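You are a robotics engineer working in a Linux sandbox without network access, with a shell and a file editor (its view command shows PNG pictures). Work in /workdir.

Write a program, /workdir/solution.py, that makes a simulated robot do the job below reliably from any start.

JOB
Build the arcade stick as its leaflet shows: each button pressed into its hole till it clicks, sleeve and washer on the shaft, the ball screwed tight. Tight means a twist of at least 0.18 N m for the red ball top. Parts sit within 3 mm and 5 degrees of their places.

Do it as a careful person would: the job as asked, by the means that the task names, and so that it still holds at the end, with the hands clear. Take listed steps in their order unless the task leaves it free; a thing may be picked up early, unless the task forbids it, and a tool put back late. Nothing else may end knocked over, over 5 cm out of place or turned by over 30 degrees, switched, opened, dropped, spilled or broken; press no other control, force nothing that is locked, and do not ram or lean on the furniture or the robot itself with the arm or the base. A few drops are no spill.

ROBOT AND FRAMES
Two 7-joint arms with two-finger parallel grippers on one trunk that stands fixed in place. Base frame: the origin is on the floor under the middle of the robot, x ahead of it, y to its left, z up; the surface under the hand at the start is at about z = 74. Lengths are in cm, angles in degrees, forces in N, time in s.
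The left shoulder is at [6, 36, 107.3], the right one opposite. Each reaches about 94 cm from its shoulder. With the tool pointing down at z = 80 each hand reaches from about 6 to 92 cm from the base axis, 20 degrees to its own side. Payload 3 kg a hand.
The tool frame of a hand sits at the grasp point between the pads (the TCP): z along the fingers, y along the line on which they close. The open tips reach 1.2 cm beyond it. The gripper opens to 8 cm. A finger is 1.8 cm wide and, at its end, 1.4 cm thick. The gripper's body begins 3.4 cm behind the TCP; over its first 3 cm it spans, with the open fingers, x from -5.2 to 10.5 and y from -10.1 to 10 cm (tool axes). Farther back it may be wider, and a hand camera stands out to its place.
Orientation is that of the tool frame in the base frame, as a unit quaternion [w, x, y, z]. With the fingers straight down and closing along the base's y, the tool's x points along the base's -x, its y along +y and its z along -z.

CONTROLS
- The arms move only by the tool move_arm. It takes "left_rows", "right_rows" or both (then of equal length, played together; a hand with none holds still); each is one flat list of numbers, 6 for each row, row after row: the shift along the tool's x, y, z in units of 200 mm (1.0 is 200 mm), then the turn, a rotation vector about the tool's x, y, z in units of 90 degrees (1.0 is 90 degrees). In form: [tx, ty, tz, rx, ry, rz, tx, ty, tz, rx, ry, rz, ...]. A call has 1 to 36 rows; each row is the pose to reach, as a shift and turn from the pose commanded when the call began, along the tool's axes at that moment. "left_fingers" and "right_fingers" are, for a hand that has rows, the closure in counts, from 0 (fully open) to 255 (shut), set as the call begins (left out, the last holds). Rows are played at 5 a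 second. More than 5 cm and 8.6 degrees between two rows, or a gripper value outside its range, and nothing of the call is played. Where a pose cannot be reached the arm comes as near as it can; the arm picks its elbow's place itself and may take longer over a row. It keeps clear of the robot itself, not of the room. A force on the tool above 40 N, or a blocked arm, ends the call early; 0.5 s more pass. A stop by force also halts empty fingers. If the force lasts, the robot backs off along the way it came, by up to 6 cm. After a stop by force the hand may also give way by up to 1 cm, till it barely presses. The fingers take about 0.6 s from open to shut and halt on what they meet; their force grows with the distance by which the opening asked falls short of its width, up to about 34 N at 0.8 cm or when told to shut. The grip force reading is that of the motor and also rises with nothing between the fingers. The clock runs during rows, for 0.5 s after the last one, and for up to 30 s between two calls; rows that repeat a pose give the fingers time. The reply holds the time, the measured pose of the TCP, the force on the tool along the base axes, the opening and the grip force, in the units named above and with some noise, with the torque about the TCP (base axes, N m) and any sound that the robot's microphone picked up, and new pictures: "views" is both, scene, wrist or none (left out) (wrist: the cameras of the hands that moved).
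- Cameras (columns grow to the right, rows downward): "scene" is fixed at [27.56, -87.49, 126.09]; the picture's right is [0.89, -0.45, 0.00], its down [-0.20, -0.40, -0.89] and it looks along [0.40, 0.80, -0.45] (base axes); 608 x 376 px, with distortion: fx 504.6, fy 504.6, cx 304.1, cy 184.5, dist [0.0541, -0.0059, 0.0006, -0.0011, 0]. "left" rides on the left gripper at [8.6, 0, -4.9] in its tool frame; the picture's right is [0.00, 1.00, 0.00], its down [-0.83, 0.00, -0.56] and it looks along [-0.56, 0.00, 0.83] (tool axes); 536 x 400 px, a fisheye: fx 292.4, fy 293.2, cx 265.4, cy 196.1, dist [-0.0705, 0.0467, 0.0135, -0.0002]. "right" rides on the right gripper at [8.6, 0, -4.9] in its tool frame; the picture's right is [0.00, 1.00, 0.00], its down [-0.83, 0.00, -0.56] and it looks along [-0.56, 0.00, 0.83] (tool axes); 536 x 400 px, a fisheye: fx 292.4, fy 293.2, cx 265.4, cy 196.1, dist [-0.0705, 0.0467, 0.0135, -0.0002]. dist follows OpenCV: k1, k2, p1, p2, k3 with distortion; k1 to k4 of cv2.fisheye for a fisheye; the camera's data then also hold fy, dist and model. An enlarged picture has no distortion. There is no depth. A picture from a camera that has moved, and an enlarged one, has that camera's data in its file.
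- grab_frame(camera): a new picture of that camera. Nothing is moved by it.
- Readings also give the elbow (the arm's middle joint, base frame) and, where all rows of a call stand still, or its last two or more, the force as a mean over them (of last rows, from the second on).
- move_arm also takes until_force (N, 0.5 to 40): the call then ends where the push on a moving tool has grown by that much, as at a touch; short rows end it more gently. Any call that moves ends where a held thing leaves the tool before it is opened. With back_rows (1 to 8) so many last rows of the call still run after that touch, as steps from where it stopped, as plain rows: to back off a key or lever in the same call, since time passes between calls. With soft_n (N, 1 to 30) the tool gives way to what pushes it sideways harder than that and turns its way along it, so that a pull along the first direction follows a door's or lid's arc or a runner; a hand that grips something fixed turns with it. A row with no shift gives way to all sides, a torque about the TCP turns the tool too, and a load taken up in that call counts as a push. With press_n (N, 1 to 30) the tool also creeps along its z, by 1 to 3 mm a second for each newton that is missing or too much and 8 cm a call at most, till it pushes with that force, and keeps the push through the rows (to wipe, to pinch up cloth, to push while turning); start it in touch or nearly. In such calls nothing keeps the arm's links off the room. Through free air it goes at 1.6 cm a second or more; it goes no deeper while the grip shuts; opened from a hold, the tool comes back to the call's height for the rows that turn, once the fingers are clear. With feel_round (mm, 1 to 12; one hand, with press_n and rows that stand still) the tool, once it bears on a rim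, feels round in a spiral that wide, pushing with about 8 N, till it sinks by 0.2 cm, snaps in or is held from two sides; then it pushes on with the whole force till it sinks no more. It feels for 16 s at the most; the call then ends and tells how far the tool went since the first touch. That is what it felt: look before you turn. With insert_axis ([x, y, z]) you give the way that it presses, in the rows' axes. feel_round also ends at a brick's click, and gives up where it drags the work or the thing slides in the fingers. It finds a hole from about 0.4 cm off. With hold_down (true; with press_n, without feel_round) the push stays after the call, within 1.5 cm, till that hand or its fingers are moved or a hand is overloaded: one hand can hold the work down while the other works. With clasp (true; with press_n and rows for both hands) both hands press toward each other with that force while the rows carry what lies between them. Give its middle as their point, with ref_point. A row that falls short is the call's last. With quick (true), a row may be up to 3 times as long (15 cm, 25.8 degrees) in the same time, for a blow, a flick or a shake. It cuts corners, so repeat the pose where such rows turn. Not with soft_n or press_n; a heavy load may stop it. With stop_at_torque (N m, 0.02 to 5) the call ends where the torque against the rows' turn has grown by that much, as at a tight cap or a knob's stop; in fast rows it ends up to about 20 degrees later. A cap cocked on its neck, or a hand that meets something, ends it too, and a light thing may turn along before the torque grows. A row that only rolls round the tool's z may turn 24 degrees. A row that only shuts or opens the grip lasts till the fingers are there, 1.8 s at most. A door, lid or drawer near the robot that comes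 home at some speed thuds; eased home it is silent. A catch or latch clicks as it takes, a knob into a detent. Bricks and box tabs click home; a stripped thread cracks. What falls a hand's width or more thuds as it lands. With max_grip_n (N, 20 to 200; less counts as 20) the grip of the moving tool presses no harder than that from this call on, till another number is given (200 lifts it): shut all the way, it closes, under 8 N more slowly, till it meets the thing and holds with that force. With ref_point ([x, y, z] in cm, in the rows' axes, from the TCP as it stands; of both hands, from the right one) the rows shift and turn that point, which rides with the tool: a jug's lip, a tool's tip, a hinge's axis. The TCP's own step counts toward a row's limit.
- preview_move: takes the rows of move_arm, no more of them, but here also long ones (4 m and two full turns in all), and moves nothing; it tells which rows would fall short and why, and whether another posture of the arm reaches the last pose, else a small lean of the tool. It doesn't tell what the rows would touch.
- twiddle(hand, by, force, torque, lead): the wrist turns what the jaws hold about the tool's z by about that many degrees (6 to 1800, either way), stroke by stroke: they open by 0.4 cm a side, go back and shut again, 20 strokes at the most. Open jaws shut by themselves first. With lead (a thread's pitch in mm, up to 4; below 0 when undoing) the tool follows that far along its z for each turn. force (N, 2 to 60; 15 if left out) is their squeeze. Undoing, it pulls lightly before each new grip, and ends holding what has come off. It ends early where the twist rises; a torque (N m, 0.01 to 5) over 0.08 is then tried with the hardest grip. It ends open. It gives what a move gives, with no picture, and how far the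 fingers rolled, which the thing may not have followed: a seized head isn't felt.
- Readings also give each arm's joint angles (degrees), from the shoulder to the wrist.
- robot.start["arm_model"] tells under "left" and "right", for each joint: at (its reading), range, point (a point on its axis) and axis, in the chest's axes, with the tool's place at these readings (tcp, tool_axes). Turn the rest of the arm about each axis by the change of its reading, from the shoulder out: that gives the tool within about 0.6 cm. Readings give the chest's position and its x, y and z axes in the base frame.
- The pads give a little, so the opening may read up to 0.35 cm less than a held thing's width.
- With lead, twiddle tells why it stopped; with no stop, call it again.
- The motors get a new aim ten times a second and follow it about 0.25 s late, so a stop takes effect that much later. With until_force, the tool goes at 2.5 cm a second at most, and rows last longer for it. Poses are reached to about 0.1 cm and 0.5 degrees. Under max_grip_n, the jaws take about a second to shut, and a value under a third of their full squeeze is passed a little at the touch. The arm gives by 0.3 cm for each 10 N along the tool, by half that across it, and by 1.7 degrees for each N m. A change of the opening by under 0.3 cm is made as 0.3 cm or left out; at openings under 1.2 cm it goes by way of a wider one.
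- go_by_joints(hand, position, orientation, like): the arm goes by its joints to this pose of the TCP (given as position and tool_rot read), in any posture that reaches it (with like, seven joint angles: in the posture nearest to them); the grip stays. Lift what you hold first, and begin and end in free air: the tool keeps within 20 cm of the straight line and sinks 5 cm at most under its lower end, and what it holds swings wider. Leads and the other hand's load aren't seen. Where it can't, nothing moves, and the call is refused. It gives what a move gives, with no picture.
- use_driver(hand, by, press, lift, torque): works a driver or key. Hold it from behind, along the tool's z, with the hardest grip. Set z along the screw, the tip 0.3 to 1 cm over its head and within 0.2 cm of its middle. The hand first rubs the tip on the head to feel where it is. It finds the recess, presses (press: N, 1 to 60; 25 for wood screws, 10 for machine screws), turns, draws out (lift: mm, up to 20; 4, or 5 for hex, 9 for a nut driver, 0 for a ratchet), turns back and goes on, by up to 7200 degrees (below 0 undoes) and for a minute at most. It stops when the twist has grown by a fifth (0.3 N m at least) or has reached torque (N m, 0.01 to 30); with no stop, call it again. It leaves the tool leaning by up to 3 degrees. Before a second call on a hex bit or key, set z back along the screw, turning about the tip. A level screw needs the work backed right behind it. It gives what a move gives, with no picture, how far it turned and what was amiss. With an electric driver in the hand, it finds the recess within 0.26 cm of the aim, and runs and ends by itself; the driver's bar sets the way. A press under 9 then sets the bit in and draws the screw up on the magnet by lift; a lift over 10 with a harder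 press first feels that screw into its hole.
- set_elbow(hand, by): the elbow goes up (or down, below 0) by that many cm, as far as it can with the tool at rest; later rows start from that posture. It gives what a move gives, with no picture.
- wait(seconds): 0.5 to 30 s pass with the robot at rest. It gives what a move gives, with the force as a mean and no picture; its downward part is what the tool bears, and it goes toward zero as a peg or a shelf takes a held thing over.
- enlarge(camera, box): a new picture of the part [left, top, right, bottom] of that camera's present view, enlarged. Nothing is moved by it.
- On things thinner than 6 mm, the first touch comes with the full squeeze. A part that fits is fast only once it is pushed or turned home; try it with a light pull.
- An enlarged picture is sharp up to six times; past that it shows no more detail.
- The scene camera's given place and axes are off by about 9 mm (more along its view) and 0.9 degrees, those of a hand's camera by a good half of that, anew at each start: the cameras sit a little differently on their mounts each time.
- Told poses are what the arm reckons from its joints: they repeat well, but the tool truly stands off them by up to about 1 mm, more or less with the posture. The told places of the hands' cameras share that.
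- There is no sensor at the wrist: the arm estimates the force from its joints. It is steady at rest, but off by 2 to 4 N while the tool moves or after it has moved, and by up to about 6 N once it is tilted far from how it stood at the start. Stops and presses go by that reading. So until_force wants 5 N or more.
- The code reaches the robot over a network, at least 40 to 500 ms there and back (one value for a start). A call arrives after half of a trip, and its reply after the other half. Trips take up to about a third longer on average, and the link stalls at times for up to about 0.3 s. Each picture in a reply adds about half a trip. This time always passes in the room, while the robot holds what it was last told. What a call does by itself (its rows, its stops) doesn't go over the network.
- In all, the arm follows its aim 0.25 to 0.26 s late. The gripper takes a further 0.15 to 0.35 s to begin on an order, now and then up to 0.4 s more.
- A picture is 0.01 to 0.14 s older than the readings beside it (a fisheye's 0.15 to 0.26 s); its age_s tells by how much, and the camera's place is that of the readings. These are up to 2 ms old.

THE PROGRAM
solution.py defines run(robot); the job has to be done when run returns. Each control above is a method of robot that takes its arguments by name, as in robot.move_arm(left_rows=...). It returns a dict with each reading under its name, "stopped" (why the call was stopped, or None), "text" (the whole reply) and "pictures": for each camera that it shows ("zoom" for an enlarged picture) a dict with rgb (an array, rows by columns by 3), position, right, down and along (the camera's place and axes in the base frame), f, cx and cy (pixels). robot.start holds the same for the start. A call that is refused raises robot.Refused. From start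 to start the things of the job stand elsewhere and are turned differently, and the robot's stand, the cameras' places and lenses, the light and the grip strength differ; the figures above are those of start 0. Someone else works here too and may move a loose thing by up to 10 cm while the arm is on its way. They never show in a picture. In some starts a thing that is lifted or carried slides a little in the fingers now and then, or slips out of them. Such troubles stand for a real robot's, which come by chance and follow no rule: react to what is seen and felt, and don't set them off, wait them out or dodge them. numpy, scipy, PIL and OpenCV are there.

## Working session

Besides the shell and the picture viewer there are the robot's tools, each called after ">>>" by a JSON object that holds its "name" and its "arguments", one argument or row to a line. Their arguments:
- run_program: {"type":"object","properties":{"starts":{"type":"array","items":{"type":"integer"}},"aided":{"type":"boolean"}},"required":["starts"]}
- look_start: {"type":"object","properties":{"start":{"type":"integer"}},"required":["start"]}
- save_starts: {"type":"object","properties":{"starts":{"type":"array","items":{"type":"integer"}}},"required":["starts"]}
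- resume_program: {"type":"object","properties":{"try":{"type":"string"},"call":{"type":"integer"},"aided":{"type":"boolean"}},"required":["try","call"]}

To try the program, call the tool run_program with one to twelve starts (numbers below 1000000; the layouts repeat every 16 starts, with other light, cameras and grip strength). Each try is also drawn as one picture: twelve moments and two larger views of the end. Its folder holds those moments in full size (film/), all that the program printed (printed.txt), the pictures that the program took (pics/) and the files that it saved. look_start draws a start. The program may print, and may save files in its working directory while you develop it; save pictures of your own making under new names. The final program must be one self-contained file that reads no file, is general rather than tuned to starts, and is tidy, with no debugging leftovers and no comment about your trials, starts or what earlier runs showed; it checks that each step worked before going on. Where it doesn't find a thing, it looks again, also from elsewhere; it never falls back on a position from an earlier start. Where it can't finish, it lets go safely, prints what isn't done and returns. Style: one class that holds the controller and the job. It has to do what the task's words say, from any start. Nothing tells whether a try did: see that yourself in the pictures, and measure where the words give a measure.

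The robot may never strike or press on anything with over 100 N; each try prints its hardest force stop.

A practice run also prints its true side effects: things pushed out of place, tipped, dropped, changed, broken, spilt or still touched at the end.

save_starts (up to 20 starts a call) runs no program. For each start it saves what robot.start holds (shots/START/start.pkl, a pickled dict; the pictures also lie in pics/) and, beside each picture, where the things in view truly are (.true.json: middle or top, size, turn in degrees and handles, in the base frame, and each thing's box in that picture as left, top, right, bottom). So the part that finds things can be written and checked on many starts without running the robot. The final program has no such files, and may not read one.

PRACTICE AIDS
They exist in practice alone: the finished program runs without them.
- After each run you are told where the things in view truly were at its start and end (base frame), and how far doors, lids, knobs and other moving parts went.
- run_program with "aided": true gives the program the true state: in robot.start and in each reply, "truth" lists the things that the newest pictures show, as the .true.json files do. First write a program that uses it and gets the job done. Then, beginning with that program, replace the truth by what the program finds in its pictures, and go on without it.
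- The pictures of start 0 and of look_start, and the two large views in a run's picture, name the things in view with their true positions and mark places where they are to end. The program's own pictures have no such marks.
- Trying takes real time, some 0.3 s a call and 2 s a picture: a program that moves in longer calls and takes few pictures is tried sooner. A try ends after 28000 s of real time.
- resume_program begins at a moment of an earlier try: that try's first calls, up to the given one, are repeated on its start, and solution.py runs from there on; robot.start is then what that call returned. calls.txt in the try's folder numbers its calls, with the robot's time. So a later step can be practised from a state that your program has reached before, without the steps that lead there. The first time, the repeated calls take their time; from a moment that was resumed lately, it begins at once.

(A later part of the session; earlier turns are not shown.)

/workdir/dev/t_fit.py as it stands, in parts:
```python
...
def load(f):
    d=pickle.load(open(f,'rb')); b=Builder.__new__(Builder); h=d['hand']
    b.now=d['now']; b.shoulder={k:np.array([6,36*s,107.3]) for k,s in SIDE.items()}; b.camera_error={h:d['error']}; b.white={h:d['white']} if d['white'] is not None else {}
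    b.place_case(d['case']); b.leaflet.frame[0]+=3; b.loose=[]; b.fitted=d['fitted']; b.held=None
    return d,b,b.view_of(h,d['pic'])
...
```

```bash
cd /workdir && cat src/c_view.py src/d_part.py
```

```text
# ---------------------------------------------------------------- pictures


def make_view(picture):
    """A picture with its camera: eye, axes (right, down, along as columns) and lens."""
    axes = np.stack([picture['right'], picture['down'], picture['along']], axis=1)
    return Record(image=cv2.GaussianBlur(picture['rgb'].astype(np.float32), (0, 0), 0.7),
                  eye=np.array(picture['position'], float),
                  axes=Rotation.from_matrix(axes).as_matrix(),
                  focal=np.array([picture['f'], picture.get('fy', picture['f'])]),
                  middle=np.array([picture['cx'], picture['cy']]),
                  bend=picture['dist'] if picture.get('model') == 'fisheye' else None,
                  screens=[])


def corrected(view, error):
    """The view with its camera shifted and turned along its own axes."""
    eye = view.eye + view.axes @ error[:3]
    axes = view.axes @ Rotation.from_rotvec(error[3:], degrees=True).as_matrix()
    return Record(**{**vars(view), 'eye': eye, 'axes': axes})


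def project(view, points):
    local = (points - view.eye) @ view.axes
    if view.bend is None:
        return view.middle + view.focal * local[..., :2] / np.maximum(local[..., 2:], 0.01)
    angle = np.minimum(np.arctan2(np.hypot(local[..., :1], local[..., 1:2]), local[..., 2:]), 1.4)
    bent = angle * np.polyval([*view.bend[::-1], 1], angle ** 2)
    return view.middle + view.focal * unit(local[..., :2]) * bent


def visible(view, points):
    pixels = project(view, points)
    inside = np.all((pixels > 3) & (pixels < np.array(view.image.shape[1::-1]) - 4), axis=-1)
    return inside & ~blocked(view.eye, points, view.screens)


def sample(image, pixels):
    return cv2.remap(image, pixels.astype(np.float32), None, cv2.INTER_LINEAR,
                     borderMode=cv2.BORDER_REPLICATE)


def colours_at(view, grid):
    return sample(view.image, project(view, grid))


def flat_grid(origin, down, right, rows, columns):
    """Points of a plane, laid out as the pixels of an image."""
    return origin + rows[:, None, None] * down + columns[None, :, None] * right


FAINT_EDGE = 12.0


def find_edges(view, points, tangents, span, dark_left):
    """Looks up to span cm across each expected edge for the real one.

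    Gives its pixel, its normal in the picture and its weight as a measurement. With dark_left only
    edges count that are darker on the left of their tangent.
    """
    pixels = project(view, points)
    along = unit(project(view, points + 0.01 * tangents) - pixels)
    normals = along @ np.array([[0, 1], [-1, 0]])
    scale = view.focal[0] / np.linalg.norm(points - view.eye, axis=1)
    step = np.maximum(max(span / 12, 0.015) * scale, 0.25)
    offsets = np.arange(-18, 19)
    across = pixels[:, None] + (step[:, None] * offsets)[..., None] * normals[:, None]
    strip = sum(sample(view.image, across + (shift * scale[:, None] * along)[:, None])
                for shift in np.linspace(-0.08, 0.08, 5)) / 5
    slope = cv2.GaussianBlur(np.gradient(strip, axis=1), (9, 1), 1.5)[:, 5:-5]
    strength = np.maximum(slope.mean(axis=2), 0) if dark_left else np.linalg.norm(slope, axis=2)
    strength *= (scale / step)[:, None] / np.sqrt(strip.mean(axis=(1, 2)) + 10)[:, None]
    peaks = (strength[:, 1:-1] >= strength[:, :-2]) & (strength[:, 1:-1] > strength[:, 2:])
    nearness = np.exp(-(offsets[6:-6] * (step / scale)[:, None] / span) ** 2)
    best = (strength[:, 1:-1] * peaks * nearness).argmax(axis=1) + 1
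    before, top, after = (strength[np.arange(len(best)), best + i] for i in (-1, 0, 1))
    fine = np.clip(0.5 * (after - before) / np.maximum(2 * top - before - after, 1e-6), -1, 1)
    found = pixels + ((best - 13 + fine) * step)[:, None] * normals
    weight = peaks.any(axis=1) * top ** 2 / (top ** 2 + FAINT_EDGE ** 2)
    return Record(pixels=found, normals=normals / scale[:, None], weight=weight)


def edge_misfit(view, points, edges):
    """How far, in cm across the line of sight, the points lie from the edges found for them."""
    return dot(project(view, points) - edges.pixels, edges.normals)[:, 0]


def robust(misfit, edges, spread):
    """Residuals for least squares that give little say to weak edges and to wrong ones."""
    return edges.weight * np.sign(misfit) * np.sqrt(np.log1p((misfit / spread) ** 2))


def best_match(image, template):
    """Correlation, and the row and column of the template's middle, where it fits best."""
    scores = cv2.matchTemplate(image.astype(np.float32), template.astype(np.float32),
                               cv2.TM_CCOEFF_NORMED)
    where = np.unravel_index(np.argmax(scores), scores.shape)
    return scores[where], np.array(where) + (np.array(template.shape) - 1) // 2


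# ---------------------------------------------------------------- the case and the leaflet


def ring(middle, radius, count):
    angles = np.linspace(0, 2 * np.pi, count, endpoint=False)
    return np.array(middle) + radius * np.stack([np.cos(angles), np.sin(angles)], axis=1)


def plate_outlines():
    """The dark shapes on the plate, as polygons that run anticlockwise: holes, then arrows."""
    shapes = [ring(place, HOLE_RADIUS[kind], 24) for kind, _, place in PARTS.values()
              if kind in HOLE_RADIUS]
    arrow = np.array([(3.2, -0.41), (4.02, 0), (3.2, 0.41)])
    return shapes + [SHAFT + arrow @ turn(Z, angle)[:2, :2].T for angle in range(0, 360, 45)]


def plate_edges():
    """Points and tangents, in the case's frame, of edges that are dark on their left."""
    points, tangents = [], []
    for shape in plate_outlines() + [np.array(GREY_PRINT[::-1], float)]:
        for a, b in zip(shape, np.roll(shape, -1, axis=0)):
            count = int(np.linalg.norm(b - a) / 0.8) + 1
            points += [a + (b - a) * (i + 0.5) / count for i in range(count)]
            tangents += [unit(b - a)] * count
    return np.array(points), np.array(tangents)


def plate_image(scale):
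    """The plate's brightness seen from above, with rows along x and columns along y."""
    fine = 4 * scale
    image = np.full((2 * CASE_HALF * fine).astype(int), 0.4, np.float32)
    for shape, shade in [(np.array(GREY_PRINT), 1.0)] + [(s, 0.1) for s in plate_outlines()] \
            + [(ring(SHAFT, 1.15, 16), 0.3)]:
        cv2.fillPoly(image, [((shape + CASE_HALF) * fine)[:, ::-1].astype(np.int32)], shade)
    return cv2.resize(image, None, fx=0.25, fy=0.25, interpolation=cv2.INTER_AREA)


def search_case(view):
    """The frame of the case as this wide view suggests it, and how well the plate's print fits."""
    template, cells = plate_image(2), np.arange(-45, 45, 0.5)
    middle = np.array([65.0, 0.0, PLATE])

    def match(yaw):
        axes = turn(Z, yaw)
        grid = flat_grid(middle, axes[:, 0], axes[:, 1], cells, cells)
        grey = colours_at(view, grid).mean(axis=2)
        grey[~visible(view, grid)] = np.median(grey)
        score, (row, column) = best_match(grey, template)
        return score, np.append(grid[row, column] + axes @ (0.25, 0.25, 0), yaw)

    rough = max(map(match, range(-180, 180, 10)), key=lambda found: found[0])[1][3]
    return max(map(match, rough + np.arange(-6, 7, 2)), key=lambda found: found[0])


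def fit_case(views, frame, spans, calibrate=False):
    """Fits the plate's edges to the views of one camera, and with calibrate that camera as well.

    Gives the case's frame, the camera's error and the share of the edges in sight that agree.
    """
    points, tangents = plate_edges()
    state = np.zeros(10 if calibrate else 4)
    leeway = np.array([5, 5, 0.02 if calibrate else 0.2, 10, 0.15, 0.15, 0.15, 0.2, 0.2, 0.2])

    def scene(state):
        cameras = [corrected(view, state[4:]) for view in views] if calibrate else views
        return cameras, on_frame(frame + state[:4], points)

    def misfits(state):
        cameras, world = scene(state)
        return [edge_misfit(camera, world[shown], edges)
                for camera, (shown, edges) in zip(cameras, found)]

    def residuals(state, spread):
        terms = [robust(misfit, edges, spread) for misfit, (_, edges) in zip(misfits(state), found)]
        return np.concatenate(terms + [state / leeway[:len(state)]])

    for span in spans:
        cameras, world = scene(state)
        ways = tangents @ turn(Z, frame[3] + state[3])[:, :2].T
        found = []
        for camera in cameras:
            shown = visible(camera, world)
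            if shown.sum() < 30:
                return frame, np.zeros(6), 0.0
            found.append((shown, find_edges(camera, world[shown], ways[shown], span, True)))
        state = least_squares(residuals, state, args=(span / 4,), max_nfev=25).x
    agree = [(np.abs(misfit) < 0.08) & (edges.weight > 0.3)
             for misfit, (_, edges) in zip(misfits(state), found)]
    return frame + state[:4], state[4:], min(share.mean() for share in agree)


# ---------------------------------------------------------------- the shapes of the parts


def button_shape(body):
    flange, cap = body + 0.19, body - 0.21
    return Record(outline=[(-1.3, body - 0.2), (-1.0, body), (0.5, body), (0.501, flange),
                           (0.8, flange), (0.9, cap), (1.2, cap), (1.3, cap - 0.4)],
                  rims=[(-1.3, body - 0.2), (-1.0, body), (0.5, flange), (0.8, flange),
                        (0.92, cap + 0.02), (1.2, cap)],
                  radius=flange, half=1.3, lying=(83, flange - 0.07),
                  mounted=[(flange, 0.4), (cap, CAP_HEIGHT)])


# Every part is round about an axis that points up when it is in place. outline and rims (the
# circles that show as edges) are (height above the middle, radius); lying is the tilt and the
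# height of the middle on its side; mounted is (radius, height above the plate).
SHAPES = {
    'large': button_shape(1.475),
    'small': button_shape(1.18),
    'sleeve': Record(outline=[(-1.35, 0.62), (-1.25, 0.66), (1.25, 0.66), (1.35, 0.62)],
                     rims=[(-1.33, 0.64), (1.33, 0.64), (-1.35, 0.475), (1.35, 0.475)],
                     radius=0.66, half=1.35, lying=(90, 0.66), mounted=[(0.66, 2.7)]),
    'washer': Record(outline=[(-0.1, 1.9), (0.1, 1.9)], rims=[(-0.1, 1.9), (0.1, 1.9), (0.1, 0.73)],
                     radius=1.9, half=0.1, lying=None, mounted=[(1.9, 0.2)]),
    'ball': Record(radius=1.75, half=1.65, lying=None, mounted=[(1.75, 6.2)]),
}


def part_edges(kind, centre, axis, eye):
    """Points, 0.2 cm apart, and tangents of the edges that the part shows to the eye."""
    shape, sight = SHAPES[kind], eye - centre
    if kind == 'ball':
        axis, ratio = unit(sight), shape.radius / np.linalg.norm(sight)
        shape = Record(outline=[], rims=[shape.radius * np.array([ratio, np.sqrt(1 - ratio ** 2)])])
    side = unit(np.cross(axis, sight + 1e-4 * np.array([1, 2, 3])))
    front = np.cross(side, axis)
    points, tangents = [], []
    for height, radius in shape.rims:
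        outward = ring((0, 0), 1, int(radius * 31)) @ np.array([front, side])
        points.append(centre + height * axis + radius * outward)
        tangents.append(np.cross(axis, outward))
    for (z0, r0), (z1, r1) in zip(shape.outline, shape.outline[1:]):
        grazing = (r0 + (r1 - r0) / (z1 - z0) * (sight @ axis - z0)) / max(sight @ front, 1e-6)
        if z1 - z0 > 0.2 and abs(grazing) < 0.9:
            count = int((z1 - z0) / 0.2)
            share = (np.arange(count)[:, None] + 0.5) / count
            for sign in (-1, 1):
                outward = grazing * front + sign * np.sqrt(1 - grazing ** 2) * side
                way = (z1 - z0) * axis + (r1 - r0) * outward
                points.append(centre + z0 * axis + r0 * outward + share * way)
                tangents.append(np.tile(unit(way), (count, 1)))
    points, tangents = np.vstack(points), np.vstack(tangents)
    if not shape.outline:
        return points, tangents
    rays = (points - centre)[:, None] + np.linspace(0.1, 4, 50)[:, None] * unit(eye - points)[:, None]
    limit = np.interp(rays @ axis, *np.transpose(shape.outline), left=0, right=0)
    hidden = np.any(np.linalg.norm(np.cross(rays, axis), axis=2) < limit - 0.02, axis=1)
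    return points[~hidden], tangents[~hidden]


def standing_room(thing):
    """The upright cylinder (x, y, radius, top) that a loose thing stays within."""
    if thing.axis is None:
        return thing.centre[0], thing.centre[1], 2.2, thing.centre[2] + 1.8
    shape = SHAPES[PARTS[thing.name][0]]
    level, slant = abs(thing.axis[2]), np.hypot(*thing.axis[:2])
    if thing.name == 'ball':
        level, slant = 1, 0
    return (thing.centre[0], thing.centre[1], np.hypot(shape.radius, shape.half * slant) + 0.1,
            thing.centre[2] + shape.half * level + shape.radius * slant + 0.1)


# ---------------------------------------------------------------- finding the parts

# Hue range, least and most saturation, least and most brightness, with the plate's grey at 160.
COLOURS = {
    'red': (345, 372, 0.33, 1, 35, 999),
    'orange': (13, 32, 0.66, 1, 60, 999),
    'yellow': (38, 62, 0.62, 1, 60, 999),
    'green': (105, 142, 0.5, 1, 30, 999),
    'blue': (205, 236, 0.55, 1, 40, 999),
    'purple': (255, 295, 0.35, 1, 35, 999),
    'white': (0, 360, 0, 0.16, 135, 999),
    'black': (0, 360, 0, 0.24, 0, 100),
}


def colour_mask(image, colour):
    first, last, pale, vivid, dark, bright = COLOURS[colour]
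    hue, _, value = cv2.split(cv2.cvtColor(image, cv2.COLOR_RGB2HSV))
    saturation = np.ptp(image, axis=2) / np.maximum(value, 45)
    return ((hue - first) % 360 <= last - first) & (pale <= saturation) & (saturation <= vivid) \
        & (dark <= value) & (value <= bright)


def make_patch(view, point):
    """The surroundings of a point, seen squarely at a fixed scale, and their edges by direction."""
    forward = unit(point - view.eye)
    right = unit(np.cross(view.axes[:, 1], forward))
    cells = np.arange(-80, 81) / 20
    grid = flat_grid(point, np.cross(forward, right), right, cells, cells)
    image = cv2.GaussianBlur(view.image, (0, 0), view.focal[0] / np.linalg.norm(point - view.eye) / 40)
    image = sample(image, project(view, grid))
    shown = visible(view, grid)
    down, across = np.gradient(np.sqrt(image + 10), axis=(0, 1))
    slopes = [np.linalg.norm(across * np.cos(a) + down * np.sin(a), axis=2)
              for a in np.radians(np.arange(0, 180, 15))]
    edges = [np.maximum(slope - slopes[i - 6], 0) * shown for i, slope in enumerate(slopes)]
    edges = [cv2.dilate((edge / (edge + 0.35)).astype(np.float32), None) for edge in edges]
    camera = Record(eye=view.eye, axes=np.stack([right, np.cross(forward, right), forward], axis=1),
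                    focal=20 * np.linalg.norm(point - view.eye), middle=80, bend=None)
    return Record(image=image, grid=grid, shown=shown, camera=camera,
                  edges=np.pad(np.where(shown, edges, 0.25), ((0, 0), (30, 30), (30, 30))))


def slide_part(patch, kind, guess, reach):
    """Shifts a guessed pose across the patch, by up to reach cm, to where its edges fit best."""
    camera, span = patch.camera, int(20 * reach)
    points, tangents = part_edges(kind, guess.centre, guess.axis, camera.eye)
    pixels = project(camera, points)
    along = project(camera, points + 0.01 * tangents) - pixels
    bins = np.round((heading_of(along) + 90) / 15).astype(int) % 12
    corners = np.clip(np.round(pixels).astype(int), 0, 160) + 30 - span
    scores = sum(patch.edges[b, row:row + 2 * span + 1, column:column + 2 * span + 1] - 0.3
                 for b, (column, row) in zip(bins, corners))
    best = np.unravel_index(scores.argmax(), scores.shape)
    pixel = project(camera, guess.centre) + np.array(best[::-1]) - span
    ray = camera.axes @ np.append(pixel - camera.middle, camera.focal)
    centre = camera.eye + ray * ((guess.centre - camera.eye) @ guess.plane) / (ray @ guess.plane)
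    return scores[best], Record(**{**vars(guess), 'centre': centre, 'kind': kind})


def fit_part(view, guess):
    """Refines a pose on the edges of the view, within the guess's leeway along its frame's axes.

    The result has a share (of its edges that were found) and a score (which grows with their length).
    """
    def moved(state, points):
        rotation = Rotation.from_rotvec(guess.frame @ state[3:], degrees=True).as_matrix()
        return guess.centre + guess.frame @ state[:3] + points @ rotation.T, rotation

    def residuals(state, spread):
        misfit = edge_misfit(view, moved(state, body)[0], edges)
        return np.append(robust(misfit, edges, spread), state / guess.leeway)

    state = np.zeros(6)
    for span in (0.25, 0.15, 0.09, 0.06):
        centre, rotation = moved(state, np.zeros(3))
        points, tangents = part_edges(guess.kind, centre, rotation @ guess.axis, view.eye)
        shown = visible(view, points)
        if shown.sum() < 15:
            return Record(share=0, score=-np.inf)
        body = (points[shown] - centre) @ rotation
        edges = find_edges(view, points[shown], tangents[shown], span, False)
        state = least_squares(residuals, state, args=(span / 2,), max_nfev=8, x_scale=guess.leeway).x
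    support = edges.weight * np.exp(-(edge_misfit(view, moved(state, body)[0], edges) / 0.05) ** 2)
    centre, rotation = moved(state, np.zeros(3))
    return Record(kind=guess.kind, centre=centre, axis=rotation @ guess.axis, share=support.mean(),
                  score=np.sum(support - 0.3) - guess.doubt)


def resting_poses(kind, point, floor):
    """Guesses for a part that rests on the floor near the point."""
    shape, guesses = SHAPES[kind], []
    stances = [(0, shape.half, 0)]
    if shape.lying:
        stances += [(*shape.lying, heading) for heading in range(0, 180 if kind == 'sleeve' else 360, 15)]
    if kind in HOLE_RADIUS:
        stances.append((180, shape.half, 0))
    for tilt, height, heading in stances:
        frame = turn(Z, heading)
        leeway = (1, 1, 0.03, 0.3, 0.3, 1) if tilt % 180 == 0 else (1, 1, 0.03, 1, 1, 15)
        guesses.append(Record(centre=np.append(point[:2], floor + height), frame=frame, plane=Z,
                              axis=frame @ turn(Y, tilt) @ Z, leeway=np.array(leeway), doubt=0))
    return guesses
```

```bash
cd /workdir && cat src/e_ctrl.py dev/g1.py
```

```text
# ---------------------------------------------------------------- the controller and the job


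class Builder:
    """Drives the robot and builds the stick. A step that fails raises RuntimeError."""

    def __init__(self, robot):
        self.robot = robot
        self.now = robot.start
        self.snapped = False
        self.shoulder, self.mount, self.camera_error, self.white = {}, {}, {}, {}
        for hand in SIDE:
            joints = robot.start['arm_model'][hand]
            self.shoulder[hand] = np.add(robot.start['chest position'], joints['point'][0])
            view, pose = make_view(robot.start['pictures'][hand]), self.pose(hand)
            axes = tool_axes(pose)
            view.eye, view.axes = (view.eye - pose[:3]) @ axes, axes.T @ view.axes
            self.mount[hand] = view
            self.camera_error[hand] = np.zeros(6)
        self.case = self.board = self.leaflet = None
        self.loose = []       # things that lie about: colour, centre, and once known name and axis
        self.fitted = []      # names of the parts that are in place
        self.held = None      # the part in the fingers, with its centre and axis in the tool frame
        self.awkward = []     # (hand, pose) that the arm turned out not to reach

    # ------------------------------------------------------------ moving

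    def pose(self, hand):
        """The measured pose, with the yaw unwrapped by the last joint."""
        position = np.array(self.now[hand + '_position'], float)
        axes = Rotation.from_quat(np.roll(self.now[hand + '_tool_rot'], -1)).as_matrix()
        angles = Rotation.from_matrix(axes @ DOWN).as_euler('ZYX', degrees=True)
        about = heading_of(position - self.shoulder[hand]) \
            + SIDE[hand] * self.now[hand + '_joint angles'][6]
        angles[0] = about + wrap(angles[0] - about)
        return np.append(position, angles)

    def width(self, hand):
        return self.now[hand + '_width']

    def note(self, reply):
        self.now = reply
        self.snapped |= 'snap' in reply['text']
        return reply

    @staticmethod
    def rows(origin, poses):
        axes = tool_axes(origin)
        turns = Rotation.from_matrix(axes.T @ tool_axes(poses)).as_rotvec(degrees=True)
        return np.hstack([(poses[:, :3] - origin[:3]) @ axes / 20, turns / 90]).ravel().tolist()

    def play(self, hand, poses, opening=None, **options):
        """Moves through the poses and rests on the last. Tells whether nothing stopped the move."""
        if opening is not None:
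            options[hand + '_fingers'] = int(round(255 * (1 - np.clip(opening, 0, 8) / 8)))
        origin = self.pose(hand)
        poses = np.vstack([poses, poses[-1], poses[-1]])
        for first in range(0, len(poses), 36):
            batch = poses[first:first + 36]
            options[hand + '_rows'] = self.rows(origin, batch)
            if self.note(self.robot.move_arm(**options))['stopped']:
                return False
            origin = batch[-1]
        return True

    def glide(self, hand, goal, step=4.5, **options):
        return self.play(hand, interpolate([self.pose(hand), goal], step), **options)

    def set_fingers(self, hand, opening):
        self.play(hand, np.tile(self.pose(hand), (2, 1)), opening)

    def slack(self, hand, poses):
        """How far, in cm or the like, the poses are inside what the arm can do."""
        wrist, _, twist = arm_posture(self.shoulder[hand], poses)
        span = np.linalg.norm(wrist - self.shoulder[hand], axis=1)
        twist = twist * SIDE[hand]
        return np.min([71.5 - span, (span - 33) / 2, (wrist[:, 0] - 22) / 2, (105 - twist) / 10,
                       (twist + 195) / 10, SIDE[hand] * poses[:, 1] + 24], axis=0)

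    def in_reach(self, hand, poses):
        picked = poses[::-1][::len(poses) // 36 + 1][::-1]
        rows = {hand + '_rows': self.rows(self.pose(hand), picked)}
        return 'every row is in reach' in self.robot.preview_move(**rows)['text']

    # ------------------------------------------------------------ keeping clear

    def boxes(self):
        """The case, the leaflet, the board and the table, as far as they are known."""
        boxes = []
        if self.case is not None:
            boxes.append(make_box(self.case[:3], turn(Z, self.case[3]),
                                  (*-CASE_HALF, -20), (*CASE_HALF, 0)))
            axes = turn(Z, self.leaflet.frame[3]) @ turn(Y, LEAFLET_LEAN)
            half = self.leaflet.width / 2
            boxes.append(make_box(self.leaflet.frame[:3], axes,
                                  (0, -half, -1), (20, half, LEAFLET_SLANT)))
            boxes.append(make_box(self.board[:3], turn(Z, self.board[3]),
                                  (*-BOARD_HALF, -20), (*BOARD_HALF, 0)))
        return boxes + [make_box(TABLE * Z, np.eye(3), (0, -200, -50), (200, 200, 0))]

    def posts(self):
        """What stands on the plate, as (x, y, radius, top) in the room."""
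        posts = [(SHAFT, 0.7, SHAFT_HEIGHT)]
        for name in self.fitted:
            kind, _, place = PARTS[name]
            posts += [(place, radius, top) for radius, top in SHAPES[kind].mounted]
        return [(*on_frame(self.case, place)[:2], radius, self.case[2] + top)
                for place, radius, top in posts]

    def gaps(self, hand, poses, opening, spare=None):
        """The least distance from the hand to each obstacle, for each pose.

        spare is a thing that the hand is meant to touch: a loose one, or the one that it holds.
        """
        shape = HAND_SHAPE
        if self.held and self.held.hand == hand and spare is not self.held:
            shape = np.vstack([shape, [*self.held.centre, 2.0, 0]])
        opening = np.broadcast_to(opening, len(poses))
        local = shape[:, :3] + opening[:, None, None] / 2 * shape[:, 4:] * Y
        wrist, forearm, _ = arm_posture(self.shoulder[hand], poses)
        points = np.concatenate([poses[:, None, :3] + local @ tool_axes(poses).transpose(0, 2, 1),
                                 wrist[:, None], (wrist + 9 * forearm)[:, None]], axis=1)
        radii = np.append(shape[:, 3], (6.5, 6.5))
        posts = [standing_room(thing) for thing in self.loose if thing is not spare]
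        if self.case is not None:
            posts += self.posts() + [(*on_frame(self.board, peg)[:2], 0.7, BOARD + 1.8) for peg in PEGS]
        posts = [post for post in posts
                 if np.hypot(*(poses[:, :2] - post[:2]).T).min() < 24 and poses[:, 2].min() < post[3] + 12]
        distances = [box_distance(box, points) for box in self.boxes()]
        distances += [post_distance(post, points) for post in posts]
        return np.stack([(distance - radii).min(axis=1) for distance in distances], axis=1)

    def choose(self, hand, poses, cost, opening, least=0.08, spare=None):
        """The index and full cost of the best pose that is in reach and clear; the cost may be inf."""
        slack = self.slack(hand, poses)
        cost = cost + 3 * np.exp(-np.maximum(slack, 0) / 0.8) \
            + np.abs(poses[:, 3] - self.pose(hand)[3]) / 250
        cost[slack < 0] = np.inf
        for who, pose in self.awkward:
            if who == hand:
                cost[np.all(np.abs(poses - pose)[:, [0, 1, 3, 4]] < (5, 5, 22, 7), axis=1)] = np.inf
        opening = np.broadcast_to(opening, len(poses))
        order = np.argsort(cost)
        best, lowest = 0, np.inf
        for first in range(0, len(order), 100):
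            batch = order[first:first + 100]
            if cost[batch[0]] >= lowest:
                break
            gaps = self.gaps(hand, poses[batch], opening[batch], spare)
            crowding = 5 * np.exp(-np.maximum(gaps - least, 0) / 0.3).sum(axis=1)
            full = np.where(gaps.min(axis=1) < least, np.inf, cost[batch] + crowding)
            if full.min() < lowest:
                best, lowest = batch[full.argmin()], full.min()
        return best, lowest

    def routes(self, hand, goal, opening):
        """Ways to the goal, the best first: straight up, across with room to spare, straight down."""
        start, found = self.pose(hand), []
        for height in (TABLE, 83, 85.5, 88, 91, 95, 100):
            if height == TABLE and np.linalg.norm(goal[:2] - start[:2]) > 6:
                continue
            a, b = (raised(pose, max(height - pose[2], 0)) for pose in (start, goal))
            easy = (a + b) / 2
            outward = easy[:2] - self.shoulder[hand][:2]
            easy[:2] = self.shoulder[hand][:2] + 63 * unit(outward)
            for via in ([], [np.append(a[:3], b[3:])], [np.append(b[:3], a[3:])], [easy],
                        [np.append(easy[:3], a[3:]), np.append(easy[:3], b[3:])]):
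                across = np.vstack([a, interpolate([a, *via, b], 1.5, 8)])
                floor = min(self.slack(hand, np.array([a, b])).min(), 0.3) - 0.05
                room = self.gaps(hand, across, opening).min()
                if room > 0.4 and floor > -0.3 and self.slack(hand, across).min() > floor:
                    corners = [start, a, a, *via, b, b, goal]
                    found.append((len(interpolate(corners)) + 40 * max(1.6 - room, 0), corners))
                    break
        return [corners for _, corners in sorted(found, key=lambda route: route[0])]

    def travel(self, hand, goal, opening=None):
        """Takes the hand through free air to the goal."""
        widest = max(self.width(hand), opening or 0)
        for corners in self.routes(hand, goal, widest)[:3]:
            poses = interpolate(corners)
            if not self.in_reach(hand, poses):
                continue
            if not self.play(hand, poses, opening):
                raise RuntimeError('the move was stopped: %s' % self.now['stopped'])
            error = np.abs(self.pose(hand) - goal)
            if error[:3].max() < 0.6 and error[3:].max() < 4:
                return True
            break
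        self.awkward.append((hand, goal))
        return False

    def go_to_best(self, hand, poses, cost, opening=None):
        """Travels to the best of these poses in free air."""
        for _ in range(5):
            index, lowest = self.choose(hand, poses, cost, max(self.width(hand), opening or 0), 1.5)
            if lowest == np.inf:
                break
            if self.travel(hand, poses[index], opening):
                return
        raise RuntimeError('the %s hand finds no way there' % hand)

    def park(self, hand):
        position = self.shoulder[hand] + (42, 14 * SIDE[hand], -10)
        if np.linalg.norm(self.pose(hand)[:3] - position) > 2:
            self.go_to_best(hand, poses_with(position, 0, YAWS, 0), np.abs(YAWS) / 500)

    # ------------------------------------------------------------ looking

    def screens(self, hand):
        """The boxes that may hide something from this hand's camera."""
        pose, jaw = self.pose(hand), self.width(hand) / 2
        boxes = [((-2.6, -10.5, -12), (2.6, 10.5, -3.2))]
        for side in (-1, 1):
            boxes += [((-1.1, side * (jaw - 0.1), -1), (1.1, side * (jaw + 1.8), 1.4)),
                      ((-1.3, side * (jaw - 0.1), -4), (1.3, side * (jaw + 3.0), -0.4))]
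        boxes = [make_box(pose[:3], tool_axes(pose), *corners) for corners in boxes]
        if self.case is not None:
            case, leaflet = self.boxes()[:2]
            case.centre = case.centre - 0.3 * Z
            boxes += [case, leaflet]
        return boxes

    def view_of(self, hand, picture):
        view = corrected(make_view(picture), self.camera_error[hand])
        view.image *= 160 / self.white.get(hand, 160)
        view.screens = self.screens(hand)
        return view

    def wide(self, hand):
        return self.view_of(hand, self.robot.grab_frame(camera=hand)['pictures'][hand])

    def close_up(self, hand, point, radius):
        """An enlarged view of what lies within the radius about the point."""
        mount, pose = self.mount[hand], self.pose(hand)
        local = (point - pose[:3]) @ tool_axes(pose)
        size = np.array(mount.image.shape[1::-1])
        half = min(1.15 * mount.focal[0] * radius / np.linalg.norm(local - mount.eye), 150)
        middle = np.clip(project(mount, local), half, size - 1 - half)
        box = np.round(np.append(middle - half, middle + half)).astype(int).tolist()
        return self.view_of(hand, self.robot.enlarge(camera=hand, box=box)['pictures']['zoom'])

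    def viewpoints(self, hand, point, distance):
        """Poses from which the camera sees the point from that distance, and the camera's places."""
        yaw, pitch, aim = combinations(YAWS[::2], (-30, -15, 0, 15, 25, 35), (20, 34, 46))
        rays = np.stack([-np.sin(np.radians(aim)), 0 * aim, np.cos(np.radians(aim))], axis=1)
        poses = poses_with(point, self.mount[hand].eye + distance * rays, yaw, pitch)
        return poses, poses[:, :3] + tool_axes(poses) @ self.mount[hand].eye, np.abs(aim - 34) / 25

    def look_at(self, hand, point, distance, elevation, bearing=None, opening=None):
        """Brings the camera to where it sees the point freely, from about that direction."""
        self.park(OTHER[hand])
        poses, eyes, cost = self.viewpoints(hand, point, distance)
        cost = cost + ((90 - angle_between(eyes - point, Z) - elevation) / 12) ** 2
        if bearing is not None:
            cost += (wrap(heading_of(eyes - point) - bearing) / 25) ** 2
        around = point + np.hstack([ring((0, 0), 1.7, 8), np.zeros((8, 1))])
        cost += 12 * blocked(eyes[:, None], around, self.screens(hand)[5:]).mean(axis=1)
        self.go_to_best(hand, poses, cost, opening)

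    def place_case(self, frame):
        """Takes the case's frame as found at the outset. The board lies squarely under the case."""
        self.case = np.array([frame[0], frame[1], PLATE, wrap(frame[3])])
        self.board = self.case - (0, 0, PLATE - BOARD, 0)
        self.leaflet = Record(frame=np.array([frame[0] + 14.5, frame[1], TABLE, 0]), width=50.0)

    def find_case(self):
        views = [self.view_of(hand, self.robot.start['pictures'][hand]) for hand in SIDE]
        for hand, x, y in [('right', 58, -10), ('left', 58, 12), ('right', 70, -25), ('left', 70, 25),
                           (None, 0, 0)]:
            score, frame = max(map(search_case, views), key=lambda found: found[0])
            if score > 0.55:
                return self.place_case(frame)
            if hand:
                self.park(OTHER[hand])
                self.travel(hand, np.array([x, y, 106.0, 0, 0, 0]), 8)
                views = [self.wide(hand)]
        raise RuntimeError('the case is not to be seen')

    def calibrate(self, hand):
        """Finds how the camera sits on its hand from views of the plate, and returns the views."""
        views = []
        for bearing, elevation in [(260, 75), (180, 42), (80, 65), (130, 50), (220, 60)]:
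            self.look_at(hand, on_frame(self.case, (0, -1)), 19, elevation, -bearing * SIDE[hand], 8)
            views.append(self.wide(hand))
            if len(views) >= self.CALIB:
                frame, error, agree = fit_case(views, self.case, (1.5, 0.8, 0.4, 0.2, 0.12), True)
                if agree > 0.6:
                    break
        else:
            raise RuntimeError('the %s camera does not agree with the plate' % hand)
        self.place_case(frame)
        self.camera_error[hand] = error
        views = [corrected(view, error) for view in views]
        spots = on_frame(self.case, [list(product((-6, -1.5, 4.5), (-13, -7.3, -2.8, 2.8)))])
        greys = [colours_at(view, spots)[visible(view, spots)] for view in views]
        self.white[hand] = np.median(np.vstack(greys), axis=0)
        for view in views:
            view.image *= 160 / self.white[hand]
        return views

    CALIB = 5
import pickle, time
class Rec:
    """logs every picture with the truth and the readings"""
    def __init__(s, robot):
        s.r = robot; s.start = robot.start; s.Refused = robot.Refused; s.tag = ''; s.n = 0; s.b = None; s.truth = {}
        s.upd(robot.start)
    def upd(s, rep):
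        for t in rep.get('truth') or []: s.truth[t['name']] = t
    def __getattr__(s, k):
        f = getattr(s.r, k)
        def call(**kw):
            rep = f(**kw); s.upd(rep)
            if k == 'preview_move' and 'every row' not in rep['text']: print('   preview:', rep['text'][:200])
            if k in ('grab_frame', 'enlarge'):
                h = kw['camera']; b = s.b
                pickle.dump(dict(pic=rep['pictures'][h if k == 'grab_frame' else 'zoom'], truth=rep.get('truth'), hand=h, tag=s.tag,
                                 now={k: v for k, v in b.now.items() if k not in ('pictures', 'truth')}, pose=b.pose(h), error=b.camera_error[h], white=b.white.get(h), case=b.case, fitted=list(b.fitted)),
                            open('p%03d_%s_%s.pkl' % (s.n, s.tag.replace(' ', '-'), 'w' if k == 'grab_frame' else 'z'), 'wb')); s.n += 1
            return rep
        return call
def run(robot):
    np.set_printoptions(precision=2, suppress=True, linewidth=200)
    r = Rec(robot); b = r.b = Builder(r)
    b.find_case(); print('case', b.case)
    for h in ('right', 'left'):
        r.tag = 'cal' + h
        b.calibrate(h); print(h, b.now['t'], b.case, b.camera_error[h], b.white[h], time.process_time())
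        for p in ((13, 8), (-12, 26), (8, 32)):
            r.tag = 'survey'
            b.look_at(h, on_frame(b.board, (p[0], p[1] * SIDE[h])), 27, 78); b.wide(h); print(b.now['t'], b.pose(h))
    T = [t for n, t in r.truth.items() if 'stick' not in n]
    b.loose = [Record(centre=np.array(t['centre'])) for t in T]
    for t in sorted(T, key=lambda t: -t['centre'][1]):
        c = np.array(r.truth[t['name']]['centre']); h = 'left' if c[1] > 0 else 'right'; r.tag = t['name']
        views = [(56, None)]
        if t['tilt'] or t['name'][:5] in ('white', 'black'): views += [(78, None)]
        if 'ball' in t['name']: views = [(45, 60), (45, 180), (45, 300)]
        for el, be in views:
            try:
                b.look_at(h, c, 15, el, be, 4.6); b.close_up(h, c + np.random.normal(0, .3, 3), 4)
                print(t['name'], t['tilt'], b.now['t'], b.pose(h))
            except RuntimeError as e: print(t['name'], e)
    print('cpu', time.process_time())
```

View /workdir/start0/pics/000_scene.png

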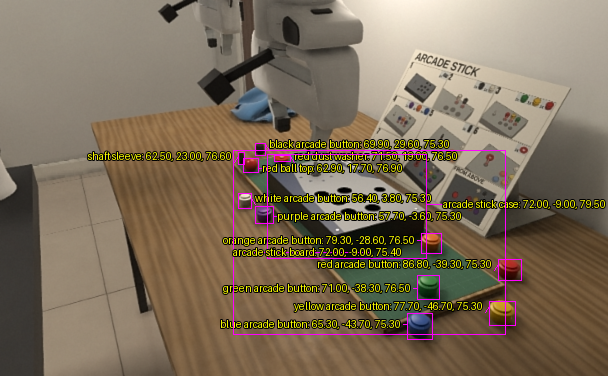

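```bash
cd /workdir && cat dev/t_fit.py dev/mont.py dev/lay.py; ls runs/012_start44 | head -60; cat runs/012_start44/printed.txt | head -50
```

```text
import pickle,glob,sys,time,warnings; warnings.simplefilter("ignore")
exec(''.join(open('src/%s.py'%n).read() for n in ('a_head','b_geom','c_view','d_part','e_ctrl')))
np.set_printoptions(precision=2,suppress=True,linewidth=200)
NAME={'shaft-sleeve':'sleeve','red-dust-washer':'washer','red-ball-top':'ball'}
def load(f):
    d=pickle.load(open(f,'rb')); b=Builder.__new__(Builder); h=d['hand']
    b.now=d['now']; b.shoulder={k:np.array([6,36*s,107.3]) for k,s in SIDE.items()}; b.camera_error={h:d['error']}; b.white={h:d['white']} if d['white'] is not None else {}
    b.place_case(d['case']); b.leaflet.frame[0]+=3; b.loose=[]; b.fitted=d['fitted']; b.held=None
    return d,b,b.view_of(h,d['pic'])
def draw(view,r,c,size=200,rad=2.8):
    p=make_patch(view,c); cam=p.camera; k=size/(2*rad)
    cells=(np.arange(size)-size/2)/k; g=flat_grid(c,cam.axes[:,1],cam.axes[:,0],cells,cells)
    im=(np.clip(colours_at(view,g)/255,0,1)**0.7*255).astype(np.uint8)
    if r is not None and r.share>0:
        pts,_=part_edges(r.kind,r.centre,r.axis,view.eye); pts=pts[visible(view,pts)]
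        for u in (project(cam,pts)-80)/20*k+size/2: cv2.circle(im,tuple((u*16).astype(int)),10,(0,255,255),-1,cv2.LINE_AA,4)
        cv2.putText(im,'%s %.2f %.0f t%.0f'%(r.kind,r.share,r.score,angle_between(r.axis,Z)),(2,12),0,0.4,(255,255,0))
    return im
def sheet(ims,cols,out='pics/m0.png'):
    ims=ims+[np.zeros_like(ims[0])]*(-len(ims)%cols)
    cv2.imwrite(out,np.vstack([np.hstack(ims[i:i+cols]) for i in range(0,len(ims),cols)])[...,::-1])
if __name__=='__main__':
    rng=np.random.default_rng(0); rows=[]; ims=[]; t0=time.time()
    for f in sorted(sum([glob.glob(a) for a in sys.argv[1:]],[])):
        d,b,v=load(f); tag=d['tag']; name=NAME.get(tag.replace(' ','-'),tag.replace(' arcade',''))
        T=[t for t in d['truth'] if t['name']==tag]
        if not T: continue
        T=T[0]; c=np.array(T['centre']); kind,col,_=PARTS[name]
        floor=TABLE if T['foot_top_z'][0]<74.6 else T['foot_top_z'][0]
        g=c+np.r_[rng.uniform(-.8,.8,2),0]; patch=make_patch(v,g)
        kinds={k for k,cc,_ in PARTS.values() if cc==col}
        res=[]
        for k in kinds:
            fl=floor if (k=='washer')==(name=='washer') else (BOARD if name=='washer' else floor)
            sl=sorted([slide_part(patch,k,q,1.4) for q in resting_poses(k,g,fl)],key=lambda a:-a[0])
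            res+=[fit_part(v,q) for _,q in sl[:3]]
        res.sort(key=lambda r:-r.score); r=res[0]; tilt=angle_between(r.axis,Z)
        rival=[q for q in res[1:] if q.share>0 and (q.kind!=r.kind or angle_between(q.axis,r.axis)>25)]
        ok=r.kind==kind and (kind=='ball' or abs(tilt-T['tilt'])<10) and np.abs(r.centre-c).max()<0.3
        rows.append((kind,T['tilt'],ok,r.share,r.score,rival[0].score if rival else -99,*(r.centre-c),(r.centre-c)[:2]@unit((v.eye-c)[:2])))
        if not ok or r.share<0.4 or (rival and rival[0].score>r.score-8):
            print(f[5:-6],T['tilt'],ok,r.kind,'%.2f %.0f %.0f'%(r.share,r.score,tilt),r.centre-c,rival and (rival[0].kind,round(rival[0].score))); ims.append(draw(v,r,c,300))
    for key in sorted({(r[0],r[1] if r[0]!='ball' else 0) for r in rows}):
        a=np.array([r[2:] for r in rows if (r[0],r[1] if r[0]!='ball' else 0)==key],float); g=a[a[:,0]>0]
        print(key,len(a),len(g),'share',g[:,1].mean().round(2),g[:,1].min().round(2) if len(g) else 0,'score',g[:,2:4].mean(0).round(),'err',g[:,4:].mean(0),g[:,4:].std(0))
    print((time.time()-t0)/len(rows))
    if ims: sheet(ims[:24],6)
import sys, pickle, numpy as np
from PIL import Image, ImageDraw
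out, cols, size = sys.argv[1], int(sys.argv[2]), int(sys.argv[3]); fs = sys.argv[4:]
ims = []
for f in fs:
    im = Image.fromarray(pickle.load(open(f,'rb'))['pic']['rgb']) if f.endswith('.pkl') else Image.open(f).convert('RGB')
    k = size / max(im.size); im = im.resize((int(im.size[0]*k), int(im.size[1]*k)), Image.LANCZOS)
    ImageDraw.Draw(im).text((3,3), '/'.join(f.split('/')[-3:]).replace('/pics',''), fill=(255,255,0)); ims.append(im)
h = max(i.size[1] for i in ims)
W = Image.new('RGB', (cols*size, h*((len(ims)+cols-1)//cols)))
for i, im in enumerate(ims): W.paste(im, ((i%cols)*size, (i//cols)*h))
W.save(out)
import json,glob,pickle
L={}
for s in range(56):
    T=L.setdefault(s%16,{})
    for f in glob.glob(f'shots/{s}/pics/*.true.json'):
        for t in json.load(open(f))['things']: T[t['name']]=t
pickle.dump(L,open('dev/layouts.pkl','wb'))
for s,T in L.items():
    c=T['arcade stick case']['centre']
    print(s,c[:2],len(T),' '.join('%s(%.1f,%.1f,%s%s)'%(n.replace(' arcade button','').replace('red dust ','').replace('red ball top','ball').replace('shaft ','')[:4],t['centre'][0]-c[0],t['centre'][1]-c[1],'B' if t['foot_top_z'][0]>74.6 else 'T', '' if t['tilt']==0 else ' t%d y%d'%(t['tilt'],t['yaw'])) for n,t in sorted(T.items()) if 'stick' not in n and 'washer' not in n))
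calls.txt
film
film.png
p000_calright_w.pkl
p001_calright_w.pkl
p002_calright_w.pkl
p003_calright_w.pkl
p004_calright_w.pkl
p005_survey_w.pkl
p006_survey_w.pkl
p007_survey_w.pkl
p008_calleft_w.pkl
p009_calleft_w.pkl
p010_calleft_w.pkl
p011_calleft_w.pkl
p012_calleft_w.pkl
p013_survey_w.pkl
p014_survey_w.pkl
p015_survey_w.pkl
p016_white-arcade-button_z.pkl
p017_white-arcade-button_z.pkl
p018_shaft-sleeve_z.pkl
p019_red-dust-washer_z.pkl
p020_black-arcade-button_z.pkl
p021_black-arcade-button_z.pkl
p022_red-ball-top_z.pkl
p023_red-ball-top_z.pkl
p024_red-ball-top_z.pkl
p025_purple-arcade-button_z.pkl
p026_purple-arcade-button_z.pkl
p027_yellow-arcade-button_z.pkl
p028_orange-arcade-button_z.pkl
p029_red-arcade-button_z.pkl
p030_blue-arcade-button_z.pkl
p031_blue-arcade-button_z.pkl
p032_green-arcade-button_z.pkl
pics
printed.txt
solution.py
case [66.25  1.75 80.2   0.  ]
right 27.9 [67.02  1.1  80.2   0.09] [ 0.21 -0.36 -1.17 -0.32 -0.47 -0.06] [128.59 137.2  151.92] 4.387534905
33.5 [ 78.89  -5.88  93.72 140.18  24.78   0.24]
37.2 [ 54.42 -23.59  93.66 120.13  25.14  -0.09]
40.6 [ 74.26 -29.65  93.75 120.13  25.14  -0.09]
left 66.9 [67.01  1.16 80.2   0.08] [-0.09  0.25 -0.58 -0.14 -0.1   0.15] [114.9  118.83 128.13] 5.451948701
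72.2 [  78.76    8.21   93.94 -139.76   25.05    0.45]
76.0 [  54.18   25.82   93.97 -120.36   25.18   -0.49]
79.4 [  74.16   31.83   93.89 -119.87   25.04    0.08]
white arcade button 0 83.0 [  69.25   38.02   82.96 -119.84   -0.1    -0.06]
white arcade button 0 86.2 [  67.65   35.25   82.05 -119.82   24.68    0.28]
shaft sleeve 0 89.4 [  81.4    34.57   83.1  -100.23    0.34    0.13]
red dust washer 0 92.6 [  66.37   28.76   84.2  -100.14   -0.16    0.01]
black arcade button 0 95.5 [  57.2    28.67   84.16 -100.14   -0.16    0.01]
black arcade button 0 98.8 [ 56.56  25.55  83.3  -99.94  25.23  -0.23]
red ball top 0 102.3 [  51.44   28.81   83.14 -120.13  -15.15    0.29]
red ball top 0 108.0 [50.91 27.29 83.38  0.34 -0.    0.46]
red ball top 0 113.0 [50.67 26.68 81.74 99.91 15.24  0.1 ]
purple arcade button 83 122.5 [ 82.34 -20.3   85.36   0.44 -15.06   0.17]
purple arcade button 83 129.3 [ 78.34 -19.2   82.33 159.74  24.79   0.15]
yellow arcade button 0 132.7 [ 65.29 -24.42  83.99 160.19   0.49   0.15]
orange arcade button 0 135.7 [ 53.8  -24.4   82.82 159.72  -0.34   0.06]
red arcade button 0 138.4 [ 59.01 -31.39  84.01 160.3    0.05  -0.36]
blue arcade button 20 141.6 [ 75.9  -33.61  83.26 159.85   0.06   0.34]
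blue arcade button 20 144.8 [ 73.01 -32.49  82.41 159.91  25.2   -0.13]
green arcade button 0 148.0 [ 70.27 -34.48  82.79 159.85  -0.02  -0.11]
cpu 7.252542209
```

```bash
cd /workdir && python3 dev/mont.py pics/m0.png 3 536 runs/012_start44/p00[567]*_w.pkl runs/012_start35/p01[345]*_w.pkl && python3 - <<'E'
import pickle,numpy as np
P=[]
for s in range(56):
    st=pickle.load(open(f'shots/{s}/start.pkl','rb'))
    P.append(list(st['pictures']['scene']['position'])+list(st['chest position'])+list(st['left_position'])+list(st['right_position']))
P=np.array(P); np.set_printoptions(precision=1,suppress=True); print(P.min(0),P.max(0))
E
```

```text
[ -13.8 -109.6  112.1   -0.    -0.   107.3   44.9    9.7  101.    40.8
  -39.5  101. ] [ 56.6 102.  224.1   0.    0.  107.3  68.9  44.3 112.   67.   -3.7 111.5]
```

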